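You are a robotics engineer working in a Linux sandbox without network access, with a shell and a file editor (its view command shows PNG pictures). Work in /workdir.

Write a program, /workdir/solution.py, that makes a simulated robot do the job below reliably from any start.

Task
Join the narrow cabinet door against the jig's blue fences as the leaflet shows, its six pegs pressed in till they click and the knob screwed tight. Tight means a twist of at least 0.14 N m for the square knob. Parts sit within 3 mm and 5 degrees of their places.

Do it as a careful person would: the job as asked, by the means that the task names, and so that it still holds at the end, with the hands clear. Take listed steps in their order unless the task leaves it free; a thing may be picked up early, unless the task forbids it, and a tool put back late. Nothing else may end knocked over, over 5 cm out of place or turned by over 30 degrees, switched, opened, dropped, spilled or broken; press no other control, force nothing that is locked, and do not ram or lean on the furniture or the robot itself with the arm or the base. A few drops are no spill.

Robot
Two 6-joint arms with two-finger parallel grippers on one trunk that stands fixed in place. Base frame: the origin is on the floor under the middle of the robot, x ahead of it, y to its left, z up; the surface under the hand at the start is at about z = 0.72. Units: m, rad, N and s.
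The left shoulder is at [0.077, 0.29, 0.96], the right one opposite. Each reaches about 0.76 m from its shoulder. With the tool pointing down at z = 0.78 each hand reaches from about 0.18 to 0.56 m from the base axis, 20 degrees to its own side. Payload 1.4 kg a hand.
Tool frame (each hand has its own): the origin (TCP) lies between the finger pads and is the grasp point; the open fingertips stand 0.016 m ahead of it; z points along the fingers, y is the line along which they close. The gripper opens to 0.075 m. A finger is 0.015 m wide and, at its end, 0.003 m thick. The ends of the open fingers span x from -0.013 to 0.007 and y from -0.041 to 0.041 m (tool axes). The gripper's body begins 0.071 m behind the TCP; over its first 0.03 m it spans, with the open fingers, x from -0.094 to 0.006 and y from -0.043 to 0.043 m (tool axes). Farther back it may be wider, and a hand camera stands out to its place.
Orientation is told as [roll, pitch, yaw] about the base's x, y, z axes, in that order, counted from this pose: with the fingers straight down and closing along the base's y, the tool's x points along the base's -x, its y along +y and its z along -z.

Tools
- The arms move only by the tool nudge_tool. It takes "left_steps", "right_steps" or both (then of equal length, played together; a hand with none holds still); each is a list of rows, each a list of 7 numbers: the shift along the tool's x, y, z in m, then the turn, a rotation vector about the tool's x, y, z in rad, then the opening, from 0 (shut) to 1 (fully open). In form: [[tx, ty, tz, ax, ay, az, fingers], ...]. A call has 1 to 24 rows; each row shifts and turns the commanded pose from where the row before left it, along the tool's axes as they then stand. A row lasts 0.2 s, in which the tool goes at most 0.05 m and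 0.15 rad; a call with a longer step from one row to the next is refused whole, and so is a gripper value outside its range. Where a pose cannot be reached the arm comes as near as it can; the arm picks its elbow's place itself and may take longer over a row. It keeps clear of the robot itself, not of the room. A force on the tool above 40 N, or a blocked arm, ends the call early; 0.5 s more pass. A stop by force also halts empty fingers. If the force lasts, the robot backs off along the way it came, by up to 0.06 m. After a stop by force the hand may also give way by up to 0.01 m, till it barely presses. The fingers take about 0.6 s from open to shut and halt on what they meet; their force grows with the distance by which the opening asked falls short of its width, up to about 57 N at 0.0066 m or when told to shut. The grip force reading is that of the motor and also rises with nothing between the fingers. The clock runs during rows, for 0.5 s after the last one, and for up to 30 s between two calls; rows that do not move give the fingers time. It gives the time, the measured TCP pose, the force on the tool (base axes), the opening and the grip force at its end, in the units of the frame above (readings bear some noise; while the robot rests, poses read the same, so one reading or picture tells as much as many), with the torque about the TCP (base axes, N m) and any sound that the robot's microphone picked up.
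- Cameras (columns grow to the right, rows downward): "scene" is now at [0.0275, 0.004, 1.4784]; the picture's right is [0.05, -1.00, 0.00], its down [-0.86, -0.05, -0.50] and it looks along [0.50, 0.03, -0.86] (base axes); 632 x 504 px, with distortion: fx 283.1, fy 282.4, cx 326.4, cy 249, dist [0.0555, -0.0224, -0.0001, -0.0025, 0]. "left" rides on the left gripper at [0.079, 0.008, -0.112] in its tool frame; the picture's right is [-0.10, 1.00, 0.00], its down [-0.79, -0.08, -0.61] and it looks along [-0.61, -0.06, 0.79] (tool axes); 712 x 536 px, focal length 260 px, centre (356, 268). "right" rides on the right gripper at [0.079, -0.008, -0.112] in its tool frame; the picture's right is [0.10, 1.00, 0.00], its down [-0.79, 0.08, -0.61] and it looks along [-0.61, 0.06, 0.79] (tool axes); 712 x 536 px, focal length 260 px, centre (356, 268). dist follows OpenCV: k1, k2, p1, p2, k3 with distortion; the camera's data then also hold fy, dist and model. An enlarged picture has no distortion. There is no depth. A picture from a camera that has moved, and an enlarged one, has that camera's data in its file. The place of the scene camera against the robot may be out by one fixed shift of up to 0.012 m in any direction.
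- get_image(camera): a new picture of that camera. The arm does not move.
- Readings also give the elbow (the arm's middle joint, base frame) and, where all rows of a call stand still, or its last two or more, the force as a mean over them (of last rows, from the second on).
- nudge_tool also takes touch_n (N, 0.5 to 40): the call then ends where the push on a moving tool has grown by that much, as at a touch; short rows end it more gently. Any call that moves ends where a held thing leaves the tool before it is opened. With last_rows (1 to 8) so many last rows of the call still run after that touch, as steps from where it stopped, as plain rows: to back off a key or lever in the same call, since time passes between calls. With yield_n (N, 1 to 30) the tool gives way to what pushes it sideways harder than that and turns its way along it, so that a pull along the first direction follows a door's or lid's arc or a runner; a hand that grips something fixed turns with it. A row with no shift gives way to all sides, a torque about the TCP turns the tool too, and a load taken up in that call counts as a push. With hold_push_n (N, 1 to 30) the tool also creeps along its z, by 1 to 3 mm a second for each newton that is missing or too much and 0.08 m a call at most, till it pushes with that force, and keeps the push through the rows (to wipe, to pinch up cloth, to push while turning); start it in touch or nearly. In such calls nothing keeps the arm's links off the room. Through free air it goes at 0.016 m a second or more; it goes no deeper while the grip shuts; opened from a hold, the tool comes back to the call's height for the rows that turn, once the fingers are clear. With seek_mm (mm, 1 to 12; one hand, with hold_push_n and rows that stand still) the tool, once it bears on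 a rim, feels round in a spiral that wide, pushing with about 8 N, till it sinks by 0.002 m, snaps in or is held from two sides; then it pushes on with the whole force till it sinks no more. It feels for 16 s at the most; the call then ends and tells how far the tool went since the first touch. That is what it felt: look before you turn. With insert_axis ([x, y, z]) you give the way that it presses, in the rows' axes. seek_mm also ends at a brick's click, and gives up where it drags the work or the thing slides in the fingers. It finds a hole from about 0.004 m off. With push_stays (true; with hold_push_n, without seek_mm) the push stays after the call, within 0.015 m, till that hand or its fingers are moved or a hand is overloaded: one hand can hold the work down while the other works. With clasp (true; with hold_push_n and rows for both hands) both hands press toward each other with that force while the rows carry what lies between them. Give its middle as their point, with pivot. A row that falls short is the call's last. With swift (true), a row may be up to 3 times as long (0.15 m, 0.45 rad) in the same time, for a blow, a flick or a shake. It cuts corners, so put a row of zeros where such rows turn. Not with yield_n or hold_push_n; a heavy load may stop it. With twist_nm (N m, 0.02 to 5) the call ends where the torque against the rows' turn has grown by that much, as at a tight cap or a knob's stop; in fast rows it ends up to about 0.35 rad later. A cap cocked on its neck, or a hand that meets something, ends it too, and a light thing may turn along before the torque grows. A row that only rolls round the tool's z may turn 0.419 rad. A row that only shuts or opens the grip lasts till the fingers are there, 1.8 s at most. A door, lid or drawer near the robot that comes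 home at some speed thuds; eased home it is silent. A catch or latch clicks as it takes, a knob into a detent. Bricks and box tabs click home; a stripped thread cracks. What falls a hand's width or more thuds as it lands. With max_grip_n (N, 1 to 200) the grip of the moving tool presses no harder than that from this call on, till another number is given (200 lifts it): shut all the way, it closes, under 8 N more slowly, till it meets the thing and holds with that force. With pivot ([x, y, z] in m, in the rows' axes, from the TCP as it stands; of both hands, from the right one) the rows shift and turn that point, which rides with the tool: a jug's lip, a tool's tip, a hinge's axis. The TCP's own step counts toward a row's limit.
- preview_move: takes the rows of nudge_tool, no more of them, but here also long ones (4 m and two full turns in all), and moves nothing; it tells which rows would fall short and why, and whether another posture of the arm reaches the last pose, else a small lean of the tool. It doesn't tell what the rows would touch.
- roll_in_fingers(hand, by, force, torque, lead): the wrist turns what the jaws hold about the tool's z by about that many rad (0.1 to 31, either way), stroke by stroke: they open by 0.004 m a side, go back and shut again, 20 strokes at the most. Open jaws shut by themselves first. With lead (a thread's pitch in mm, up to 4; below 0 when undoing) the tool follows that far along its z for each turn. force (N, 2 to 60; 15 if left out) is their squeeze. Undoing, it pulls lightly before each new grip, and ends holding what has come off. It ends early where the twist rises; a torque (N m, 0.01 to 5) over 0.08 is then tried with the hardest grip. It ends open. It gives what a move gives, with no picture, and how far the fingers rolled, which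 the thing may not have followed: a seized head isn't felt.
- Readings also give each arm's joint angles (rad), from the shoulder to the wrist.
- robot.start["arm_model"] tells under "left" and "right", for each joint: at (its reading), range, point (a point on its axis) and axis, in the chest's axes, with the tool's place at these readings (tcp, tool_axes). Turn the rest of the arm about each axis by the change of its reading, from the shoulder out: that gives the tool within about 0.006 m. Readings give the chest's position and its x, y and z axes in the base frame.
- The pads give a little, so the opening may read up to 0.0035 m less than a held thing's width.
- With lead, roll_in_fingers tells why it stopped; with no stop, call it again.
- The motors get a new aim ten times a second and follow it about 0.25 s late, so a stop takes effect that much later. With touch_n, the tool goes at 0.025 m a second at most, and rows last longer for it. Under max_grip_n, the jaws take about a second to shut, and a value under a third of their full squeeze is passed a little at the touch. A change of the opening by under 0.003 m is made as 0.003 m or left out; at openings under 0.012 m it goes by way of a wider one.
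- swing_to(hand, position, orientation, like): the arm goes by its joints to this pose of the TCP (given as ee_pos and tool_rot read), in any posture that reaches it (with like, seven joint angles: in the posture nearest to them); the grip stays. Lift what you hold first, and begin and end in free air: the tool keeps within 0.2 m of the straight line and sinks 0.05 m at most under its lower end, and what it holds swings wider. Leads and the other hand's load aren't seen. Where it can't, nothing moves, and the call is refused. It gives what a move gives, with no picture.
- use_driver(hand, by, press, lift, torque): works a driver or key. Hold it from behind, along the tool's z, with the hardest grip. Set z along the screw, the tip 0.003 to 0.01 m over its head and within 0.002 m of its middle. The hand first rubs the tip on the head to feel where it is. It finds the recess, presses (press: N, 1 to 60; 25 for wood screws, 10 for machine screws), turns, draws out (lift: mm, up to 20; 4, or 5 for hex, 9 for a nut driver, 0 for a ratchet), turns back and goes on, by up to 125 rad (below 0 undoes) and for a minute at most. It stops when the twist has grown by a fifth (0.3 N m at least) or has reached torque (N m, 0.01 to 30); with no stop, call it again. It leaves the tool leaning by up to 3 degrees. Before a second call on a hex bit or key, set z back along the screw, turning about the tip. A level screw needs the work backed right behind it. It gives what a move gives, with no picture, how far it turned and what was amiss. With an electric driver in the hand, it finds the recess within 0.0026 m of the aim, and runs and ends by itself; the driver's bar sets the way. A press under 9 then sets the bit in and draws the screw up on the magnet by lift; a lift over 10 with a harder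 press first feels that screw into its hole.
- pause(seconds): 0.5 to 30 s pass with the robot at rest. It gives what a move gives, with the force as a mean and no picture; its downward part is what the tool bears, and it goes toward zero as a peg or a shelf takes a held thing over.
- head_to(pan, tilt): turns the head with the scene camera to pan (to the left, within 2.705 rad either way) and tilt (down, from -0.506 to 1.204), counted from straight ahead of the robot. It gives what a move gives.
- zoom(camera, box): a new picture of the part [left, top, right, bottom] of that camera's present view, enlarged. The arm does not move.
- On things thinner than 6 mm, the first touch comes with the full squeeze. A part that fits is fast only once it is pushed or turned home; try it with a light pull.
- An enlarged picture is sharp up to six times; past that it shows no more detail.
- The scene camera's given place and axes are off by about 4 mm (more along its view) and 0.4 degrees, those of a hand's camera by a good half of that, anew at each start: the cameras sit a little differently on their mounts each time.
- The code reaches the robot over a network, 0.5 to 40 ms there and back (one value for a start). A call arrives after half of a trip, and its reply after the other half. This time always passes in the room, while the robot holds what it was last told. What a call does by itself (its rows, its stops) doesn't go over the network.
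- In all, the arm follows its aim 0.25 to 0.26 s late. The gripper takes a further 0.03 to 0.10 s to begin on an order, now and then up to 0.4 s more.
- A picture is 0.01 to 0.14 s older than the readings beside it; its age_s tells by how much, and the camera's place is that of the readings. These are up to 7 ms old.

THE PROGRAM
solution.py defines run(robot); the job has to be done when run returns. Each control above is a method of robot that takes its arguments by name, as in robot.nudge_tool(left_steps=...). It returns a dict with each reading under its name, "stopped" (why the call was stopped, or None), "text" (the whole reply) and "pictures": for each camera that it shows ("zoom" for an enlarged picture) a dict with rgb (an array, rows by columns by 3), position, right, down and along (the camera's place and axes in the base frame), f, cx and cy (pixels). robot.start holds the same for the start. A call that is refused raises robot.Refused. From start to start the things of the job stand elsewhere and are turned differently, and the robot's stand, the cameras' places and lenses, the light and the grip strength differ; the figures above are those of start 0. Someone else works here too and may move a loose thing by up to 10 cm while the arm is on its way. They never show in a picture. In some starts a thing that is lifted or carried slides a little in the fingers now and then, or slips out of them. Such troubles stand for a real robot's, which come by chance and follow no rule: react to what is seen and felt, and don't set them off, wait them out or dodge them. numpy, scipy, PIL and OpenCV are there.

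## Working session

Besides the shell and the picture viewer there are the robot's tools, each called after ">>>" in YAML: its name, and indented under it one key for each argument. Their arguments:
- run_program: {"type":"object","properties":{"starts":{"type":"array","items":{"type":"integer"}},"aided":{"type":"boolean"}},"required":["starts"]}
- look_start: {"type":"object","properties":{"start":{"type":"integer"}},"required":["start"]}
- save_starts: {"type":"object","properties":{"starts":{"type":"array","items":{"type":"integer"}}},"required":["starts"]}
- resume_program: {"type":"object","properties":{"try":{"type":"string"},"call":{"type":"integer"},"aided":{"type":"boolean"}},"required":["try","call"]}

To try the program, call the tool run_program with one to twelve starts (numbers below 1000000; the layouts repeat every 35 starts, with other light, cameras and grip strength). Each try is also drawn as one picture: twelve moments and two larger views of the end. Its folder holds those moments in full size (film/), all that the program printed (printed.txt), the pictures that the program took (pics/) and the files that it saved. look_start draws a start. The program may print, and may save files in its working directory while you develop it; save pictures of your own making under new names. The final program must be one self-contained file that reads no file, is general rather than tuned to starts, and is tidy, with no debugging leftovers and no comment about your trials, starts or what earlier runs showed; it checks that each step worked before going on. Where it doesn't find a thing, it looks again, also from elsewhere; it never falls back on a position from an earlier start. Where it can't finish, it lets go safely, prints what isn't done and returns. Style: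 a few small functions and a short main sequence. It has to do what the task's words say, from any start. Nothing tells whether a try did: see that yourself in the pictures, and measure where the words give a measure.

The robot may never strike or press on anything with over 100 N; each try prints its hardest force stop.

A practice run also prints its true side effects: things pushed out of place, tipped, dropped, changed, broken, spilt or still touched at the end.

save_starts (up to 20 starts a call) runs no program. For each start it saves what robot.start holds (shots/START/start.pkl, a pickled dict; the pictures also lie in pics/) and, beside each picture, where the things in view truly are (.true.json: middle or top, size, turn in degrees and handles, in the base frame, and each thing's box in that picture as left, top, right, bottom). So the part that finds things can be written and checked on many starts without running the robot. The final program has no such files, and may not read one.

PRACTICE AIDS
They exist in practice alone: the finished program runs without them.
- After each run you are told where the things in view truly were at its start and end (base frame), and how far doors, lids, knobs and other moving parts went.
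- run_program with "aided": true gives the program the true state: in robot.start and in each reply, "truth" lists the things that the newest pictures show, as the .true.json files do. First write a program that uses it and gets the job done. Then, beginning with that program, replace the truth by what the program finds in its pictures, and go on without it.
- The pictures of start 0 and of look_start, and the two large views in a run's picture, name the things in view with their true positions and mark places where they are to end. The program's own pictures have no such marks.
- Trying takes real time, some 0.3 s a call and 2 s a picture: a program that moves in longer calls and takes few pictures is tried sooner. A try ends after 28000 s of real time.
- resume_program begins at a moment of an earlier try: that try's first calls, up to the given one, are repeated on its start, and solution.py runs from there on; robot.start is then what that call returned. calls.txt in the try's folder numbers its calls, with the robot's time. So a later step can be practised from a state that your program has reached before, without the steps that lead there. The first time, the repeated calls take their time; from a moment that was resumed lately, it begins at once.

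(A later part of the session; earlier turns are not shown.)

```bash
cd /workdir; cat src/50_bench.py
```

```text
# ---------------------------------------------------------------- the bench and what lies on it

PARTS = ["stile", "stile", "rail", "rail", "knob rail", "panel", "panel", "knob", "holder"] + ["peg"] * 6
STATIONS = [(0.36, 0.1, 0, -22), (0.36, 0.38, 0, -22), (0.5, 0.15, 0, 12), (0.5, 0.38, 0, 12), (0.5, 0.3, -1.3, -10)]
TIP_SIDES = [(5.5, 16), (-5.2, 15), (-23.2, -6), (-70, -61), (6, -61), (6, -6)]


def finger_points():
    """Points on the edges of the finger on the +y side when shut, with the room that each needs."""
    corners = np.array([(x, np.interp(-z, (-16, 6, 61), (3.2, 6, 26)), z) for x, z in TIP_SIDES])
    shares = [np.linspace(0, 1, n, endpoint=False)[:, None] for n in (4, 8, 6, 1, 6, 8)]
    outer = np.vstack([a + (b - a) * share for a, b, share in zip(corners, np.roll(corners, -1, 0), shares)])
    points = np.vstack([outer, outer * (1, 0, 1)]) / 1000
    return points, np.interp(-points[:, 2], (0, 0.05), (0.0, 0.003))


FINGER_POINTS, FINGER_ROOM = finger_points()
BODY_POINTS = np.array([(x, y, z) for x in (-94, -60, -25, 6) for y in np.linspace(-43, 43, 7) for z in (-71, -101)]) / 1000
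BODY_ROOM = np.interp(BODY_POINTS[:, 0], (-0.094, -0.025), (0.0115, 0.003))
STALK_POINTS = np.array([(79, 0, -114), (60, 0, -119), (40, 0, -124), (20, 0, -129), (-44, 0, -140), (-44, 0, -190)]) / 1000
STALK_ROOM = [0.017, 0.01, 0.01, 0.01, 0.045, 0.055]


def hand_points(opening):
    finger = FINGER_POINTS + (0, opening / 2, 0)
    return (np.vstack([finger, finger * (1, -1, 1), BODY_POINTS, STALK_POINTS]),
            np.r_[FINGER_ROOM, FINGER_ROOM, BODY_ROOM, STALK_ROOM])


BASE_PLATE = block("base plate", -1, 0.19, -0.45, 0.45, 0.81, 0.92)


def plate_gaps(arm, q):
    """The room between the hand and the robot's own base plate, which the robot judges by its readings."""
    return clearance(arm.chain(q)[0], *hand_points(0.05), [BASE_PLATE])


class Bench:
    """What is known about the table, the things on it and the arms."""

    def __init__(self, robot):
        self.robot, self.arms = robot, [Arm(robot, "left"), Arm(robot, "right")]
        self.loose, self.joined, self.lost = [], [], []
        self.active, self.focus, self.play, self.whim = None, None, FIXED, 0.0
        for arm in self.arms:
            arm.swing(arm.parking)
        robot.head_to(pan=0.0, tilt=1.04)
        self.scene = Picture(robot.get_image(camera="scene")["pictures"]["scene"])
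        picture = self.head_picture()
        view = Overview(picture, picture.told, [TRUNK])
        self.jig = view.find_jig()
        if self.jig.match < 0.6:
            raise Trouble("the jig is not in sight")
        self.leaflet, self.head = view.find_leaflet(self.jig), view.camera
        self.left = view.table_edge(apply(self.jig.pose, (-0.05, 0.05, 0)), (0, 1, 0))[1]
        self.furnish()
        self.find_loose(Overview(picture, self.head, [TRUNK, self.leaflet]))
        self.front = min(apply(thing.pose, thing.shape.skin)[:, 0].min() for thing in self.things)

    def furnish(self):
        self.furniture = [self.leaflet, block("chest", self.jig.place[0] - 0.14, 2, self.left, 2, 0, TABLE + 0.125)]

    @property
    def things(self):
        """All that stands on the table."""
        return [thing for thing in (self.jig, *self.joined, *self.loose) if all(thing is not arm.held for arm in self.arms)]

    def head_zoom(self, points):
        pixels = self.scene.pixels(self.scene.told, points)
        middle = (pixels.min(0) + pixels.max(0)) / 2
        half = self.scene.size / 2 * max(1 / 6, ((np.ptp(pixels, axis=0) + 8) / self.scene.size).max())
        return self.robot.zoom(camera="scene", box=np.r_[middle - half, middle + half].tolist())["pictures"]["zoom"]

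    def head_picture(self):
        tiles = itertools.product(((0.17, 0.45), (0.45, 0.83)), ((-0.6, -0.19), (-0.19, 0.19), (0.19, 0.6)))
        return mosaic([self.head_zoom(box(*xs, *ys, TABLE, TABLE)) for xs, ys in tiles])

    def missing(self):
        return list((Counter(PARTS) - Counter(thing.kind for thing in self.joined + self.loose)).elements())

    def find_loose(self, view):
        """Looks for the missing things: lying flat anywhere, and fallen near where one of their kind was lost."""
        found = view.find_parts([kind for kind in self.missing() if kind != "peg"], self.things)
        lost = {thing.kind for thing in self.lost} - {"peg", "holder"}
        self.loose += [thing for thing in found if thing.kind not in lost]
        for kind in (kind for kind in self.missing() if kind in lost):
            rivals = [thing for thing in found if thing.kind == kind and not any(overlap(thing, other) for other in self.things)]
            places = [thing.place for thing in self.lost if thing.kind == kind][-2:]
            self.loose += view.find_fallen(kind, places, rivals, self.things)
        self.loose += view.find_pegs(self.missing().count("peg"), self.things)
        debug("found", self, view)

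    def survey(self, by_head=True):
        """Keeps the things that are still where they were, and looks for the others and the last one handled anew."""
        self.use(None)
        view = Overview(self.head_picture(), self.head, [TRUNK, self.leaflet])
        if self.play.size:
            Fit([view.picture], self.head, np.eye(4), FIXED, [(thing, FIXED) for thing in self.joined],
                self.loose, self.joined, 3 * self.play).search().refine().move_group()
        while 0 < len(self.joined) <= len(SLOTS) and not all(map(view.covers_board, self.joined)):
            self.loose, self.play = self.loose + [self.joined.pop()], FIXED
        for thing in list(self.loose):
            if thing.kind == "peg" or thing is self.focus or not view.still_there(thing, self.things):
                self.loose.remove(thing)
                self.lost.append(thing)
        if by_head:
            self.find_loose(view)

    def search(self, kind):
        """Looks with the hands' cameras from above several parts of the table, till such a thing is found."""
        stations = [(arm, pose((x, y * arm.sign, 0.95), tool_axes(yaw * arm.sign, tilt * DEG)))
                    for x, y, yaw, tilt in STATIONS for arm in self.arms]
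        lost = [thing.place for thing in self.lost if thing.kind == kind][-1:] or [(0.5, -0.3, 0) if kind == "peg" else (0.2, 0, 0)]
        for arm, station in sorted(stations, key=lambda pair: norm(pair[1][:3, 3] + 0.1 * pair[1][:3, 2] - lost[0])):
            if strain(self, arm, station[None], 0.075, [])[0] < np.inf:
                arm.opening = 0.075
                self.travel(arm, station)
                self.look(arm)
                self.find_loose(Overview(arm.wide_picture(), arm.pose @ arm.mount,
                                         [self.leaflet, *gripper_things(arm.pose, arm.width)]))
                if any(thing.kind == kind for thing in self.loose):
                    return
        raise Trouble(f"no {kind} is in sight")

    def inspect(self, part, root):
        """Parks the hands and measures a part against the jig in an enlarged picture of the head camera."""
        self.use(None)
        self.focus = part
        picture = Picture(self.head_zoom(apply(self.jig.pose, box(-0.165, 0.02, -0.35, 0.024, 0.012, 0.03))))
        loose = [(part, root)] + [(thing, FIXED) for thing in self.joined if thing is not part and self.play.size]
        fit = Fit([picture], self.head, np.eye(4), spread(0.0005, 0.0005, 0, 0, 0, 0), loose,
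                  self.things_but(*dict(loose)), self.joined, 2 * self.play).search()
        fit.keep()
        loose = [(part, root), (self.jig, FIXED)] + [(thing, self.looseness(thing)) for thing in self.joined if thing is not part]
        fit = Fit([picture], self.head, np.eye(4), spread(0.0005, 0.0005, 0.0005, 0, 0, 0.001), loose,
                  group=self.joined, play=self.play).refine((4, 3, 3, 2))
        debug("inspect", fit, part)
        if fit.matches[0] < 0.5:
            raise Trouble(f"the {part.kind} is not where it should be")
        fit.keep()

    def any(self, kind):
        """A loose thing of this kind."""
        if all(thing.kind != kind for thing in self.loose):
            self.search(kind)
        return next(thing for thing in self.loose if thing.kind == kind)

    def things_but(self, *these):
        return [thing for thing in self.things if all(thing is not other for other in these)]

    def obstacles(self, *ignore):
        return self.things_but(*ignore) + self.furniture + [TABLE_TOP]

    def use(self, arm):
        """Only one arm at a time is over the table."""
        if self.active not in (None, arm):
            other, here = self.active, self.active.pose
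            other.follow(other.solve(straight(here, shifted(here, UP * max(0.0, TABLE + 0.16 - here[2, 3]))), other.q)[0], 0.8)
            other.swing(other.parking)
        self.active = arm

    def room(self, tools, opening, ignore=()):
        """How far a hand stays from everything at each of these poses."""
        return clearance(tools, *hand_points(opening), self.obstacles(*ignore))

    def gaps(self, tools, arm):
        """The same for this arm's hand as it is, with what it holds."""
        gaps = self.room(tools, max(arm.opening, arm.width))
        if arm.held:
            gaps = np.minimum(gaps, clearance(tools, apply(inverse(arm.hold), arm.held.shape.skin), 0.0, self.obstacles()))
        return gaps

    def heights(self, arm, tools):
        """The least heights at which the hand passes over everything along these poses, with gentle slopes."""
        lifts = np.arange(0, 0.16, 0.007)
        gaps = self.gaps(shifted(tools, lifts[:, None, None] * UP).reshape(-1, 4, 4), arm).reshape(len(lifts), -1)
        needed = tools[:, 2, 3] + lifts[(gaps >= np.minimum(0.012, gaps.max(0) - 0.001)).argmax(0)]
        legs = twist_to(tools[:-1], tools[1:])
        way = np.r_[0, np.cumsum(norm(legs[:, :2]) + 0.1 * norm(legs[:, 3:]))]
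        apart = (np.abs(way - way[:, None]) - 0.02).clip(0)
        return np.maximum(tools[:, 2, 3], np.where(needed > tools[:, 2, 3], needed - 0.6 * apart, 0).max(1))

    def travel(self, arm, target):
        """Lifts the hand just enough to pass over everything, and brings it to the target."""
        self.use(arm)
        here, (end, miss), best = arm.pose, arm.solve(target), (0.0, None)
        if miss > 0.003:
            raise Trouble("the place is out of reach")
        across = np.linspace(arm.q, end, int(np.abs(end - arm.q).max() / 0.025) + 2)
        level = arm.true(across)[0]
        level[:, 2, 3] = np.maximum(level[:, 2, 3] * (not arm.held), np.linspace(here[2, 3], target[2, 3], len(level)))
        heights = self.heights(arm, level)
        for lift in (0.0, 0.015, 0.03, 0.05, 0.08, 0.12, 0.18):
            level[:, 2, 3] = np.maximum(heights, min(here[2, 3], target[2, 3]) + lift)
            up, down = arm.solve(straight(here, level[0]), arm.q)[0], arm.solve(straight(level[-1], target), end)[0]
            path = np.vstack([up, arm.solve(level, across, 8)[0], down])
            gaps = np.minimum(self.gaps(arm.true(path)[0], arm), plate_gaps(arm, path) + 0.005)
            gap = gaps[len(up):-len(down)].min()
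            legs_free = gaps[:len(up)].min() > min(0, gaps[0]) - 0.002 and gaps[-len(down):].min() > 0
            if legs_free and gap > best[0] and np.abs(np.diff(path, axis=0)).max() < 0.3:
                best = gap, path
            if best[0] > 0.01:
                break
        if best[0] < 0.002:
            raise Trouble("there is no free way")
        if not arm.follow(best[1], 0.4 if arm.held else 0.9):
            raise Trouble("the hand was stopped on its way")

    def look(self, arm, focus=None, root=FIXED, close=None):
        """Fits the things in the hand's picture, and in one enlarged around the close points; the arm learns from it.

        Tells how well the focus matched.
        """
        self.picture = arm.picture()
        pictures = [self.picture] + ([] if close is None else [arm.picture(close, 0.012)])
        tool, loose = arm.pose, [(focus, root)] if focus else []
        for thing in self.things:
            seen = self.picture.within(self.picture.pixels(tool @ arm.mount, apply(thing.pose, thing.shape.points))).mean()
            size = thing.shape.radius * self.picture.f / norm(thing.place - tool[:3, 3])
            if thing is not focus and seen > 0.05 and size > 20:
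                loose.append((thing, FIXED))
        cover = [self.leaflet, *gripper_things(tool, arm.width)]
        if arm.held:
            arm.held.pose = tool @ inverse(arm.hold)
            cover.append(arm.held)
        rough = Fit(pictures, tool, arm.mount, arm.doubt(arm.q), loose, cover, self.joined, self.play).search()
        loose = [(thing, root if thing in (focus, self.jig) else self.looseness(thing)) for thing, root in loose]
        fit = Fit(pictures, tool, arm.mount, arm.doubt(arm.q), loose, cover, self.joined, self.play)
        fit.guess[:len(rough.guess)] = rough.guess
        fit.refine()
        debug("look", fit, arm, focus)
        if fit.overall < 0.45:
            return 0.0
        arm.learn(arm.q, fit)
        fit.move_group()
        if focus and fit.matches[0] > 0.45:
            focus.pose = fit.poses()[1]
        return fit.matches[0] if focus else fit.overall

    def looseness(self, thing):
        shift = 0.0005 if thing in self.joined else 0.001
        return sliding(shift, min(0.03, 0.6 * shift / thing.shape.radius))

    def calibrate(self, arm):
        """A few looks at the jig from different sides teach the arm its errors."""
        middle = apply(self.jig.pose, (-0.11, -0.165 + 0.04 * arm.sign, 0))
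        ahead = np.arctan2(*(middle - arm.pivots[0])[1::-1])
        views = [((-0.05, 0, 0.17), 0, 12), ((-0.02, 0.05, 0.11), -0.7, 25), ((-0.05, -0.05, 0.1), 0.7, 15),
                 ((-0.03, 0, 0.08), 0, 30)]
        mounted, good = False, 0
        for offset, yaw, tilt in views * 2:
            targets = np.array([pose(middle + offset, tool_axes(ahead + yaw, (tilt + more) * DEG)) for more in range(0, 31, 5)])
            self.travel(arm, targets[(strain(self, arm, targets, 0.075, []) + 0.2 * np.arange(len(targets))).argmin()])
            mounted = mounted or arm.find_mount()
            good += self.look(arm) > 0.6
            if mounted and good == len(views):
                return
        raise Trouble(f"the {arm.side} camera does not match what it sees")
```

```bash
cd /workdir; cat src/60_carry.py
```

```text
# ---------------------------------------------------------------- picking up and putting down

HOVER = 0.035
SQUEEZE = 35
RESTS = {"peg": [on_side(0.007)], "knob": [np.eye(4), on_side(0.015)]}
TILTS = np.r_[-40, -37, -33, -28, -20:41:10, 45, 50, 54] * DEG
Grip = namedtuple("Grip", "hold width opening cost")


@functools.cache
def pinch(tilt, depth):
    """A point of the pad near its tip and this high above its lowest corner, from the tool's origin."""
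    axes = tool_axes(0, tilt)
    corners = np.array([(x, 0, z) for x, z in TIP_SIDES]) @ axes.T / 1000
    level = corners[:, 2].min() + depth
    back, front = sorted((a + (b - a) * (level - a[2]) / (b[2] - a[2]) for a, b in zip(corners, np.roll(corners, 1, 0))
                          if (a[2] < level) != (b[2] < level)), key=lambda end: end @ axes[:, 2])
    return front + (back - front) * min(0.5, 0.007 / norm(back - front))


def hand_at(point, across, tilt, depth):
    """The hand with its pads at the point, closing along the line across, and tilted about that line."""
    ahead = np.cross(across, UP) / norm(across[:2])
    axes = np.c_[ahead, across, np.cross(ahead, across)]
    return pose(point - axes @ pinch(tilt, depth), axes @ tool_axes(0, tilt))


def level_line(yaw):
    return np.array([np.cos(yaw), np.sin(yaw), 0])


def peg_spots(peg):
    """Where the fingers may meet a peg: point, the line along which they close, its width, the pads' depth, a cost."""
    if abs(peg.pose[2, 2]) > 0.7:
        return [(peg.place + 0.001 * UP, level_line(k * 15 * DEG), 0.014, 0.004, 0) for k in range(24)]
    lines = [level_line(np.arctan2(peg.pose[0, 2], -peg.pose[1, 2]) + k * 15 * DEG) for k in range(24)]
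    return ([(apply(peg.pose, (0, 0, 0.0036)), lines[k], 0.014, 0.0056, 0) for k in (0, 12)]
            + [(apply(peg.pose, (0, 0, -0.006)), lines[k], 0.022, 0.0056, 12) for k in (6, 18)]
            + [(peg.place, lines[k], 0.018, 0.0056, 15 + abs(wrap(k, 12))) for k in range(24) if 0 < abs(wrap(k, 12)) < 5])


def part_spots(part):
    """The same for the other things; one that does not lie flat may also be taken with less of the pads."""
    spots = {"stile": [((0, y, 0.01), 0, 0.042, 0.007, abs(y) * 40) for y in (0, -0.025, 0.025, -0.06, 0.06)],
             "panel": [((0, y, 0.01), 0, 0.058, 0.0075, abs(y) * 30) for y in (0, -0.02, 0.02)],
             "knob": [((0, 0, 0.021), yaw, 0.03, 0.007, 0) for yaw in (0, 90)]}.get(part.kind, [((0, 0, 0.01), 90, 0.04, 0.007, 0)])
    skews = (0,) if part.kind in ("stile", "panel") else (0, -15, 15, -30, 30)
    return [(apply(part.pose, point), part.pose[:3, :3] @ level_line((yaw + flip + skew) * DEG), width + abs(skew) / 2000,
             depth - less, cost + (skew != 0) * 15 + abs(skew) / 5 + 1000 * less)
            for point, yaw, width, depth, cost in spots for flip in (0, 180) for skew in skews
            for less in ((0,) if lies_flat(part.pose) else (0, 0.004))]


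def grips_of(thing):
    back, (spots, play) = inverse(thing.pose), (peg_spots, 0.007) if thing.kind == "peg" else (part_spots, 0.011)
    return [Grip(back @ hand_at(point, across, tilt, depth), width, width + play, cost + (tilt - 0.3) ** 2 / 2)
            for point, across, width, depth, cost in spots(thing) if abs(across[2]) < 0.7 for tilt in TILTS]


def strain(bench, arm, tools, opening, ignore):
    """A cost for having the hand at each of these poses: endless out of reach or in collision."""
    costs = np.full(len(tools), np.inf)
    wrists = apply(tools, [(-0.044, 0, -0.19)])[:, 0]
    some = np.flatnonzero((norm(wrists - arm.pivots[0]) < 0.64) & (tools[:, 2, 2] < -0.4) & (tools[:, 2, 0] < 0.67))
    if len(some):
        q, miss = arm.solve(tools[some])
        some, q = some[miss < 3e-4], q[miss < 3e-4]
    if len(some):
        above, miss = arm.solve(shifted(tools[some], (HOVER + 0.01) * UP), q, 6)
        some, q, above = some[miss < 3e-4], q[miss < 3e-4], above[miss < 3e-4]
    if len(some):
        slack = np.minimum(q - arm.limits[0], arm.limits[1] - q)
        gaps = np.minimum(bench.room(tools[some], opening, ignore), np.minimum(plate_gaps(arm, q), plate_gaps(arm, above)) / 6)
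        costs[some] = np.where(gaps > 0, 4 * np.exp(-slack / 0.12).sum(1) + 12 * np.exp(-gaps.clip(0) / 0.001), np.inf)
    return costs


def strains(bench, arm, thing, grips, places):
    """The strain of each grip (rows) with the thing at each place (columns)."""
    costs = np.full((len(grips), len(places)), np.inf)
    for opening in {grip.opening for grip in grips}:
        rows = [k for k, grip in enumerate(grips) if grip.opening == opening]
        tools = places[None] @ np.array([grips[k].hold for k in rows])[:, None]
        costs[rows] = strain(bench, arm, tools.reshape(-1, 4, 4), opening, [thing]).reshape(len(rows), -1)
    return costs


def squared(kind, hold):
    """The hold once the shut fingers have turned the thing square to them; a peg's is then told from above."""
    across = np.arctan2(hold[1, 1], hold[0, 1])
    if kind != "peg":
        return flat(0, 0, 0, -wrap(across, np.pi / 2)) @ hold
    hold = flat(0, 0, 0, np.pi / 2 - across) @ hold
    return hold if hold[0, 2] < 0 else flat(0, 0, 0, np.pi) @ hold


class Route:
    """Ways to bring a thing of some kind to one of the goals, if need be by putting it down and taking it anew."""

    def __init__(self, bench, kind, goals, goal_costs=0.0):
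        self.bench, self.kind, self.goals = bench, kind, np.array(goals)
        self.goal_costs = goal_costs + bench.whim * RANDOM.random(len(goals))

    def to_goals(self, arm, thing, grips):
        costs = np.full((len(grips), len(self.goals)), np.inf)
        exact = [k for k, grip in enumerate(grips) if grip.cost < 10]
        costs[exact] = strains(self.bench, arm, thing, [grips[k] for k in exact], self.goals)
        others = [other for other in self.bench.loose if other is not thing and other.kind != "holder"]
        return costs + np.where(clearance(self.goals, thing.shape.skin, 0.0, others) > 0, self.goal_costs, np.inf)

    def stops(self, thing):
        """Free places on the table and on the jig's board, and for each what it costs to go on from there."""
        options = [self.stops_at(thing, rest) for rest in RESTS.get(self.kind, [np.eye(4)])]
        return [np.concatenate(column) for column in zip(*options)]

    def stops_at(self, thing, rest):
        bench = self.bench
        spots = [(x, y, TABLE) for x in np.arange(max(bench.front + 0.02, 0.25), bench.jig.place[0] - 0.03, 0.04)
                 for y in np.arange(-0.2, min(0.21, bench.left - 0.08), 0.05)]
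        places = np.array([flat(*spot, yaw) @ rest for spot in spots for yaw in np.arange(12) * 30 * DEG])
        places = places[clearance(places, thing.shape.skin, 0.0, bench.things_but(thing) + bench.furniture) > 0.018]
        if self.kind not in ("peg", "stile"):
            more = np.array([bench.jig.pose @ flat(-0.115, y, BOARD - TABLE, yaw) @ rest
                             for y in np.arange(-0.32, -0.07, 0.04) for yaw in np.arange(12) * 30 * DEG])
            places = np.vstack([places, more[clearance(more, thing.shape.skin, 0.0, bench.things_but(thing, bench.jig)) > 0.012]])
        if not len(places):
            raise Trouble("there is no room to put anything down")
        grips, onward = grips_of(Thing(self.kind, flat(0, 0, TABLE) @ rest)), np.full(len(places), np.inf)
        for arm in bench.arms:
            costs = self.to_goals(arm, thing, grips).min(1) + [grip.cost for grip in grips]
            best = [k for k in np.argsort(costs)[:8] if costs[k] < np.inf]
            if best:
                there = strains(bench, arm, thing, [grips[k] for k in best], places) + costs[best, None]
                onward = np.minimum(onward, there.min(0))
        return places, np.minimum(onward, 100 + 50 * norm(places[:, :2, 3] - (0.33, 0)))

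    def first_grip(self):
        """The arm, thing and grip that begin the easiest way."""
        options = []
        for thing, arm in itertools.product(self.bench.loose, self.bench.arms):
            if thing.kind == self.kind:
                grips = grips_of(thing)
                costs = strains(self.bench, arm, thing, grips, thing.pose[None])[:, 0] + [grip.cost for grip in grips]
                costs += self.bench.whim * RANDOM.random(len(costs))
                best = [k for k in np.argsort(costs)[:40] if costs[k] < np.inf]
                grips = [self.as_held(grips[k]) for k in best], [grips[k] for k in best]
                if best:
                    options.append((arm, thing, *grips, costs[best], self.to_goals(arm, thing, grips[0]).min(1)))
        if not options:
            return None
        if min((costs + onward).min() for *_, costs, onward in options) > 18:
            places, onward = self.stops(options[0][1])
            places, onward = places[np.argsort(onward)[:120]], np.sort(onward)[:120]
            for arm, thing, held, _, _, direct in options:
                by_stop = (strains(self.bench, arm, thing, held[:12], places) + onward).min(1) + 10
                direct[:12] = np.minimum(direct[:12], by_stop)
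        arm, thing, _, grips, costs, onward = min(options, key=lambda o: (o[4] + o[5].clip(max=999)).min())
        debug("plan", self.kind, arm.side, (costs + onward.clip(max=999)).min(), costs[(costs + onward.clip(max=999)).argmin()])
        return arm, thing, grips[(costs + onward.clip(max=999)).argmin()]

    def as_held(self, grip):
        if self.kind == "peg" and grip.cost >= 10:
            return grip
        return grip._replace(hold=squared(self.kind, grip.hold), cost=0)

    def fetch(self):
        """Gives the arm that then holds such a thing, and the goal that it reaches best."""
        for _ in range(6):
            thing = self.bench.any(self.kind)
            first = self.first_grip()
            if first is None:
                draw_out(self.bench, thing)
            if first is None or not pick(self.bench, *first):
                continue
            arm, thing, grip = first
            held = [self.as_held(grip)._replace(hold=arm.hold)]
            costs = self.to_goals(arm, thing, held)[0]
            if costs.min() < 18:
                return arm, self.goals[costs.argmin()]
            places, onward = self.stops(thing)
            onward = onward + strains(self.bench, arm, thing, held, places)[0]
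            if costs.min() < onward.min() + 10:
                return arm, self.goals[costs.argmin()]
            put_down(self.bench, arm, places[onward.argmin()] if onward.min() < np.inf else arm.origin)
        raise Trouble(f"the {self.kind} could not be brought into reach")


def fingertip_on(bench, point, ignore, way=np.zeros(3)):
    """The arm and its easiest pose with the lowest edge of the shut fingers at the point, and free to go this way."""
    fingers, tools, costs = hand_points(0.0)[0][:2 * len(FINGER_POINTS)], [], []
    for yaw, tilt in itertools.product(np.arange(-90, 91, 15) * DEG, np.arange(-37.5, 46, 7.5) * DEG):
        spots = fingers @ tool_axes(yaw, tilt).T
        tools.append(pose(point - spots[spots[:, 2] < spots[:, 2].min() + 0.0003].mean(0), tool_axes(yaw, tilt)))
        costs.append(2 * abs(tilt))
    costs = np.array([sum(strain(bench, arm, shifted(np.array(tools), by), 0.0, ignore) for by in (0 * way, way)) / 2
                      + costs + 2 * (arm is not bench.active) for arm in bench.arms])
    if costs.min() == np.inf:
        raise Trouble("no fingertip gets there")
    side, best = np.unravel_index(costs.argmin(), costs.shape)
    return bench.arms[side], tools[best]


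def draw_out(bench, thing):
    """Presses a fingertip on a thing that no grip reaches, and slides it to where one does."""
    ways = np.vstack([ring(radius, 0, corners=8)[1:] for radius in (0.03, 0.055, 0.08)])
    others, grips = bench.things_but(thing) + bench.furniture, [grip for grip in grips_of(thing) if grip.cost < 10]
    free = np.all([clearance(shifted(thing.pose, share * ways), thing.shape.skin, 0.0, others) > 0.01 * share
                   for share in (0.3, 0.6, 1)], 0)
    costs = np.min([strains(bench, arm, thing, grips, shifted(thing.pose, ways)).min(0) for arm in bench.arms], 0)
    costs = np.where(free, costs + 20 * norm(ways), np.inf)
    if costs.min() == np.inf or thing.kind == "peg":
        raise Trouble(f"the {thing.kind} can't be taken")
    way, top = ways[costs.argmin()], np.array([0.004, 0.007, 0.025 if thing.kind == "knob" else 0.019])
    arm, touch = fingertip_on(bench, apply(thing.pose, top), [thing], way)
    arm.opening, planned, bench.focus = 0.0, thing.place, thing
    bench.travel(arm, shifted(touch, HOVER * UP))
    find_again(bench, arm, thing)
    lower(arm, shifted(touch, thing.place - planned), force=4, beyond=0.005)
    start = arm.pose
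    arm.move(shifted(start, way), pace=0.15, hold_push_n=6)
    debug("drawn", arm.side, way, twist_to(start, arm.pose) * 1000, arm.force)
    thing.pose = shifted(thing.pose, -arm.miss(start) * (1, 1, 0))
    arm.swing(arm.read)
    arm.move(shifted(arm.pose, HOVER * UP))


def lower(arm, target, point=(0, 0, 0), force=8, tolerance=0.001, beyond=0.0):
    """Straight down till a point that rides on the tool is where the target has it; the last of the way slowly."""
    if not arm.move(shifted(target, 0.007 * UP), pace=0.3, touch_n=16):
        raise Trouble("the hand met something on its way down")
    arm.creep(apply(target, point) - beyond * UP, point, force, tolerance)


def pick(bench, arm, thing, grip):
    """Takes the thing and lifts it; tells False if a close look shows that it lies otherwise than planned."""
    planned = hover(bench, arm, thing, grip)
    if thing.kind == "peg":
        find_peg_again(bench, arm, thing)
    else:
        find_again(bench, arm, thing)
    change = twist_to(planned, thing.pose @ grip.hold)
    if norm(change[:3]) > 0.008 or norm(change[3:]) > 0.25:
        return False
    close_on(bench, arm, thing, grip)
    arm.origin = thing.pose
    arm.move(shifted(arm.pose, 0.018 * UP))
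    check_hold(arm)
    return True


def hover(bench, arm, thing, grip):
    arm.opening, bench.focus = min(0.075, grip.opening + 0.016 * (thing.kind == "peg")), thing
    bench.travel(arm, shifted(thing.pose @ grip.hold, (HOVER + 0.01) * UP))
    return thing.pose @ grip.hold


def close_on(bench, arm, thing, grip):
    target = thing.pose @ grip.hold
    gaps = [bench.room(target[None], grip.opening + extra, [thing])[0] for extra in (0, 0.005, 0.01)]
    arm.opening = min(0.075, grip.opening + 0.005 * (np.array(gaps[1:]) > min(gaps[0], 0.002) - 1e-4).sum())
    arm.move(shifted(target, 0.025 * (UP - target[2, 1] * target[:3, 1])))
    if thing.kind == "peg":
        lower(arm, shifted(target, 0.008 * UP))
        bench.look(arm, thing, sliding(0.001, 0.05 * (abs(thing.pose[2, 2]) < 0.7)), apply(thing.pose, thing.shape.points))
        target = thing.pose @ grip.hold
        arm.creep(target[:3, 3], force=4.5)
    else:
        lower(arm, target)
    debug("grasp", arm, thing, target)
    if norm(arm.miss(target)) > 0.004:
        raise Trouble(f"the fingers don't get round the {thing.kind}")
    if arm.force[2] > 4.5:
        arm.ease()
    arm.grip(0.0, max_grip_n=SQUEEZE)
    arm.held, arm.hold, arm.origin = thing, inverse(thing.pose) @ arm.pose, None
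    if thing.kind != "peg" or grip.cost < 10:
        arm.hold = squared(thing.kind, arm.hold)
    if thing.kind != "peg":
        thing.pose = arm.pose @ inverse(arm.hold)
    arm.hold = arm.hold @ pose((0, inverse(arm.hold)[1, 3] - inverse(grip.hold)[1, 3], 0))


def find_again(bench, arm, thing, doubt=0.003):
    root = sliding(doubt, 0.8 * doubt / thing.shape.radius) if lies_flat(thing.pose) else tumbling(thing, 0.7 * doubt)
    if bench.look(arm, thing, root) < 0.5:
        raise Trouble(f"the {thing.kind} is not where it was")


def find_peg_again(bench, arm, peg):
    bench.look(arm)
    view = Overview(bench.picture, arm.pose @ arm.mount, gripper_things(arm.pose, arm.width))
    seen = view.peg_near(peg.place, [thing for thing in bench.things if thing is not peg])
    debug("peg", view, peg, seen)
    if seen.match < 0.6:
        raise Trouble("the peg is not where it was")
    if abs(seen.pose[2, 2]) > 0.7 and seen.pose[2, 2] * peg.pose[2, 2] > 0.7:
        seen.pose = pose(seen.place, peg.pose[:3, :3])
    peg.pose = seen.pose


def check_hold(arm):
    """Sees how the thing sits in the fingers, and whether it has slid down. A peg is too small to show its distance."""
    if arm.width < 0.003:
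        arm.lose()
    thing = Thing(arm.held.kind, inverse(arm.hold))
    picture = arm.picture(apply(arm.pose @ thing.pose, thing.shape.points), 0.008)
    fingers, down = gripper_things(np.eye(4), arm.width), np.r_[-arm.pose[2, :3], 0, 0, 0]
    loose = min(0.03, 0.001 / thing.shape.radius)
    root = spread(0.001, 0.0005, 0.001, 0.4 * loose, max(0.025, loose), max(0.015, 0.5 * loose))
    if thing.kind == "peg":
        sight = (thing.place - arm.mount[:3, 3]) / norm(thing.place - arm.mount[:3, 3])
        root[:3] -= 0.9 * np.outer(sight, sight @ root[:3])
    scales = np.array([1, 2, 2, 3, 3, 4, 6])
    fits = [Fit([picture], np.eye(4), arm.mount, FIXED, [(thing, np.c_[root * scale, down * 0.001 * (scale - 1)])],
                fingers).search().refine() for scale in scales]
    fit = fits[np.argmax([fit.matches[0] for fit in fits] - 0.01 * scales - (0.12 if thing.kind == "peg" else 0.03) * (scales > 1))]
    debug("hold", fit, arm, thing)
    if fit.matches[0] > 0.55:
        arm.hold = inverse(fit.poses()[1])


def put_down(bench, arm, goal):
    thing = arm.held
    bench.travel(arm, shifted(goal @ arm.hold, (HOVER - 0.01) * UP))
    check_hold(arm)
    bench.look(arm)
    target, middle = goal @ arm.hold, inverse(arm.hold)[:3, 3]
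    lower(arm, target, middle, 3, beyond=0.005)
    debug("put", arm, thing, goal)
    thing.pose = shifted(goal, -arm.miss(target, middle) * (1, 1, 0))
    let_go(arm)


def let_go(arm):
    arm.grip(arm.width + 0.008)
    arm.held = arm.origin = None
    arm.move(shifted(arm.pose, HOVER * UP))
```

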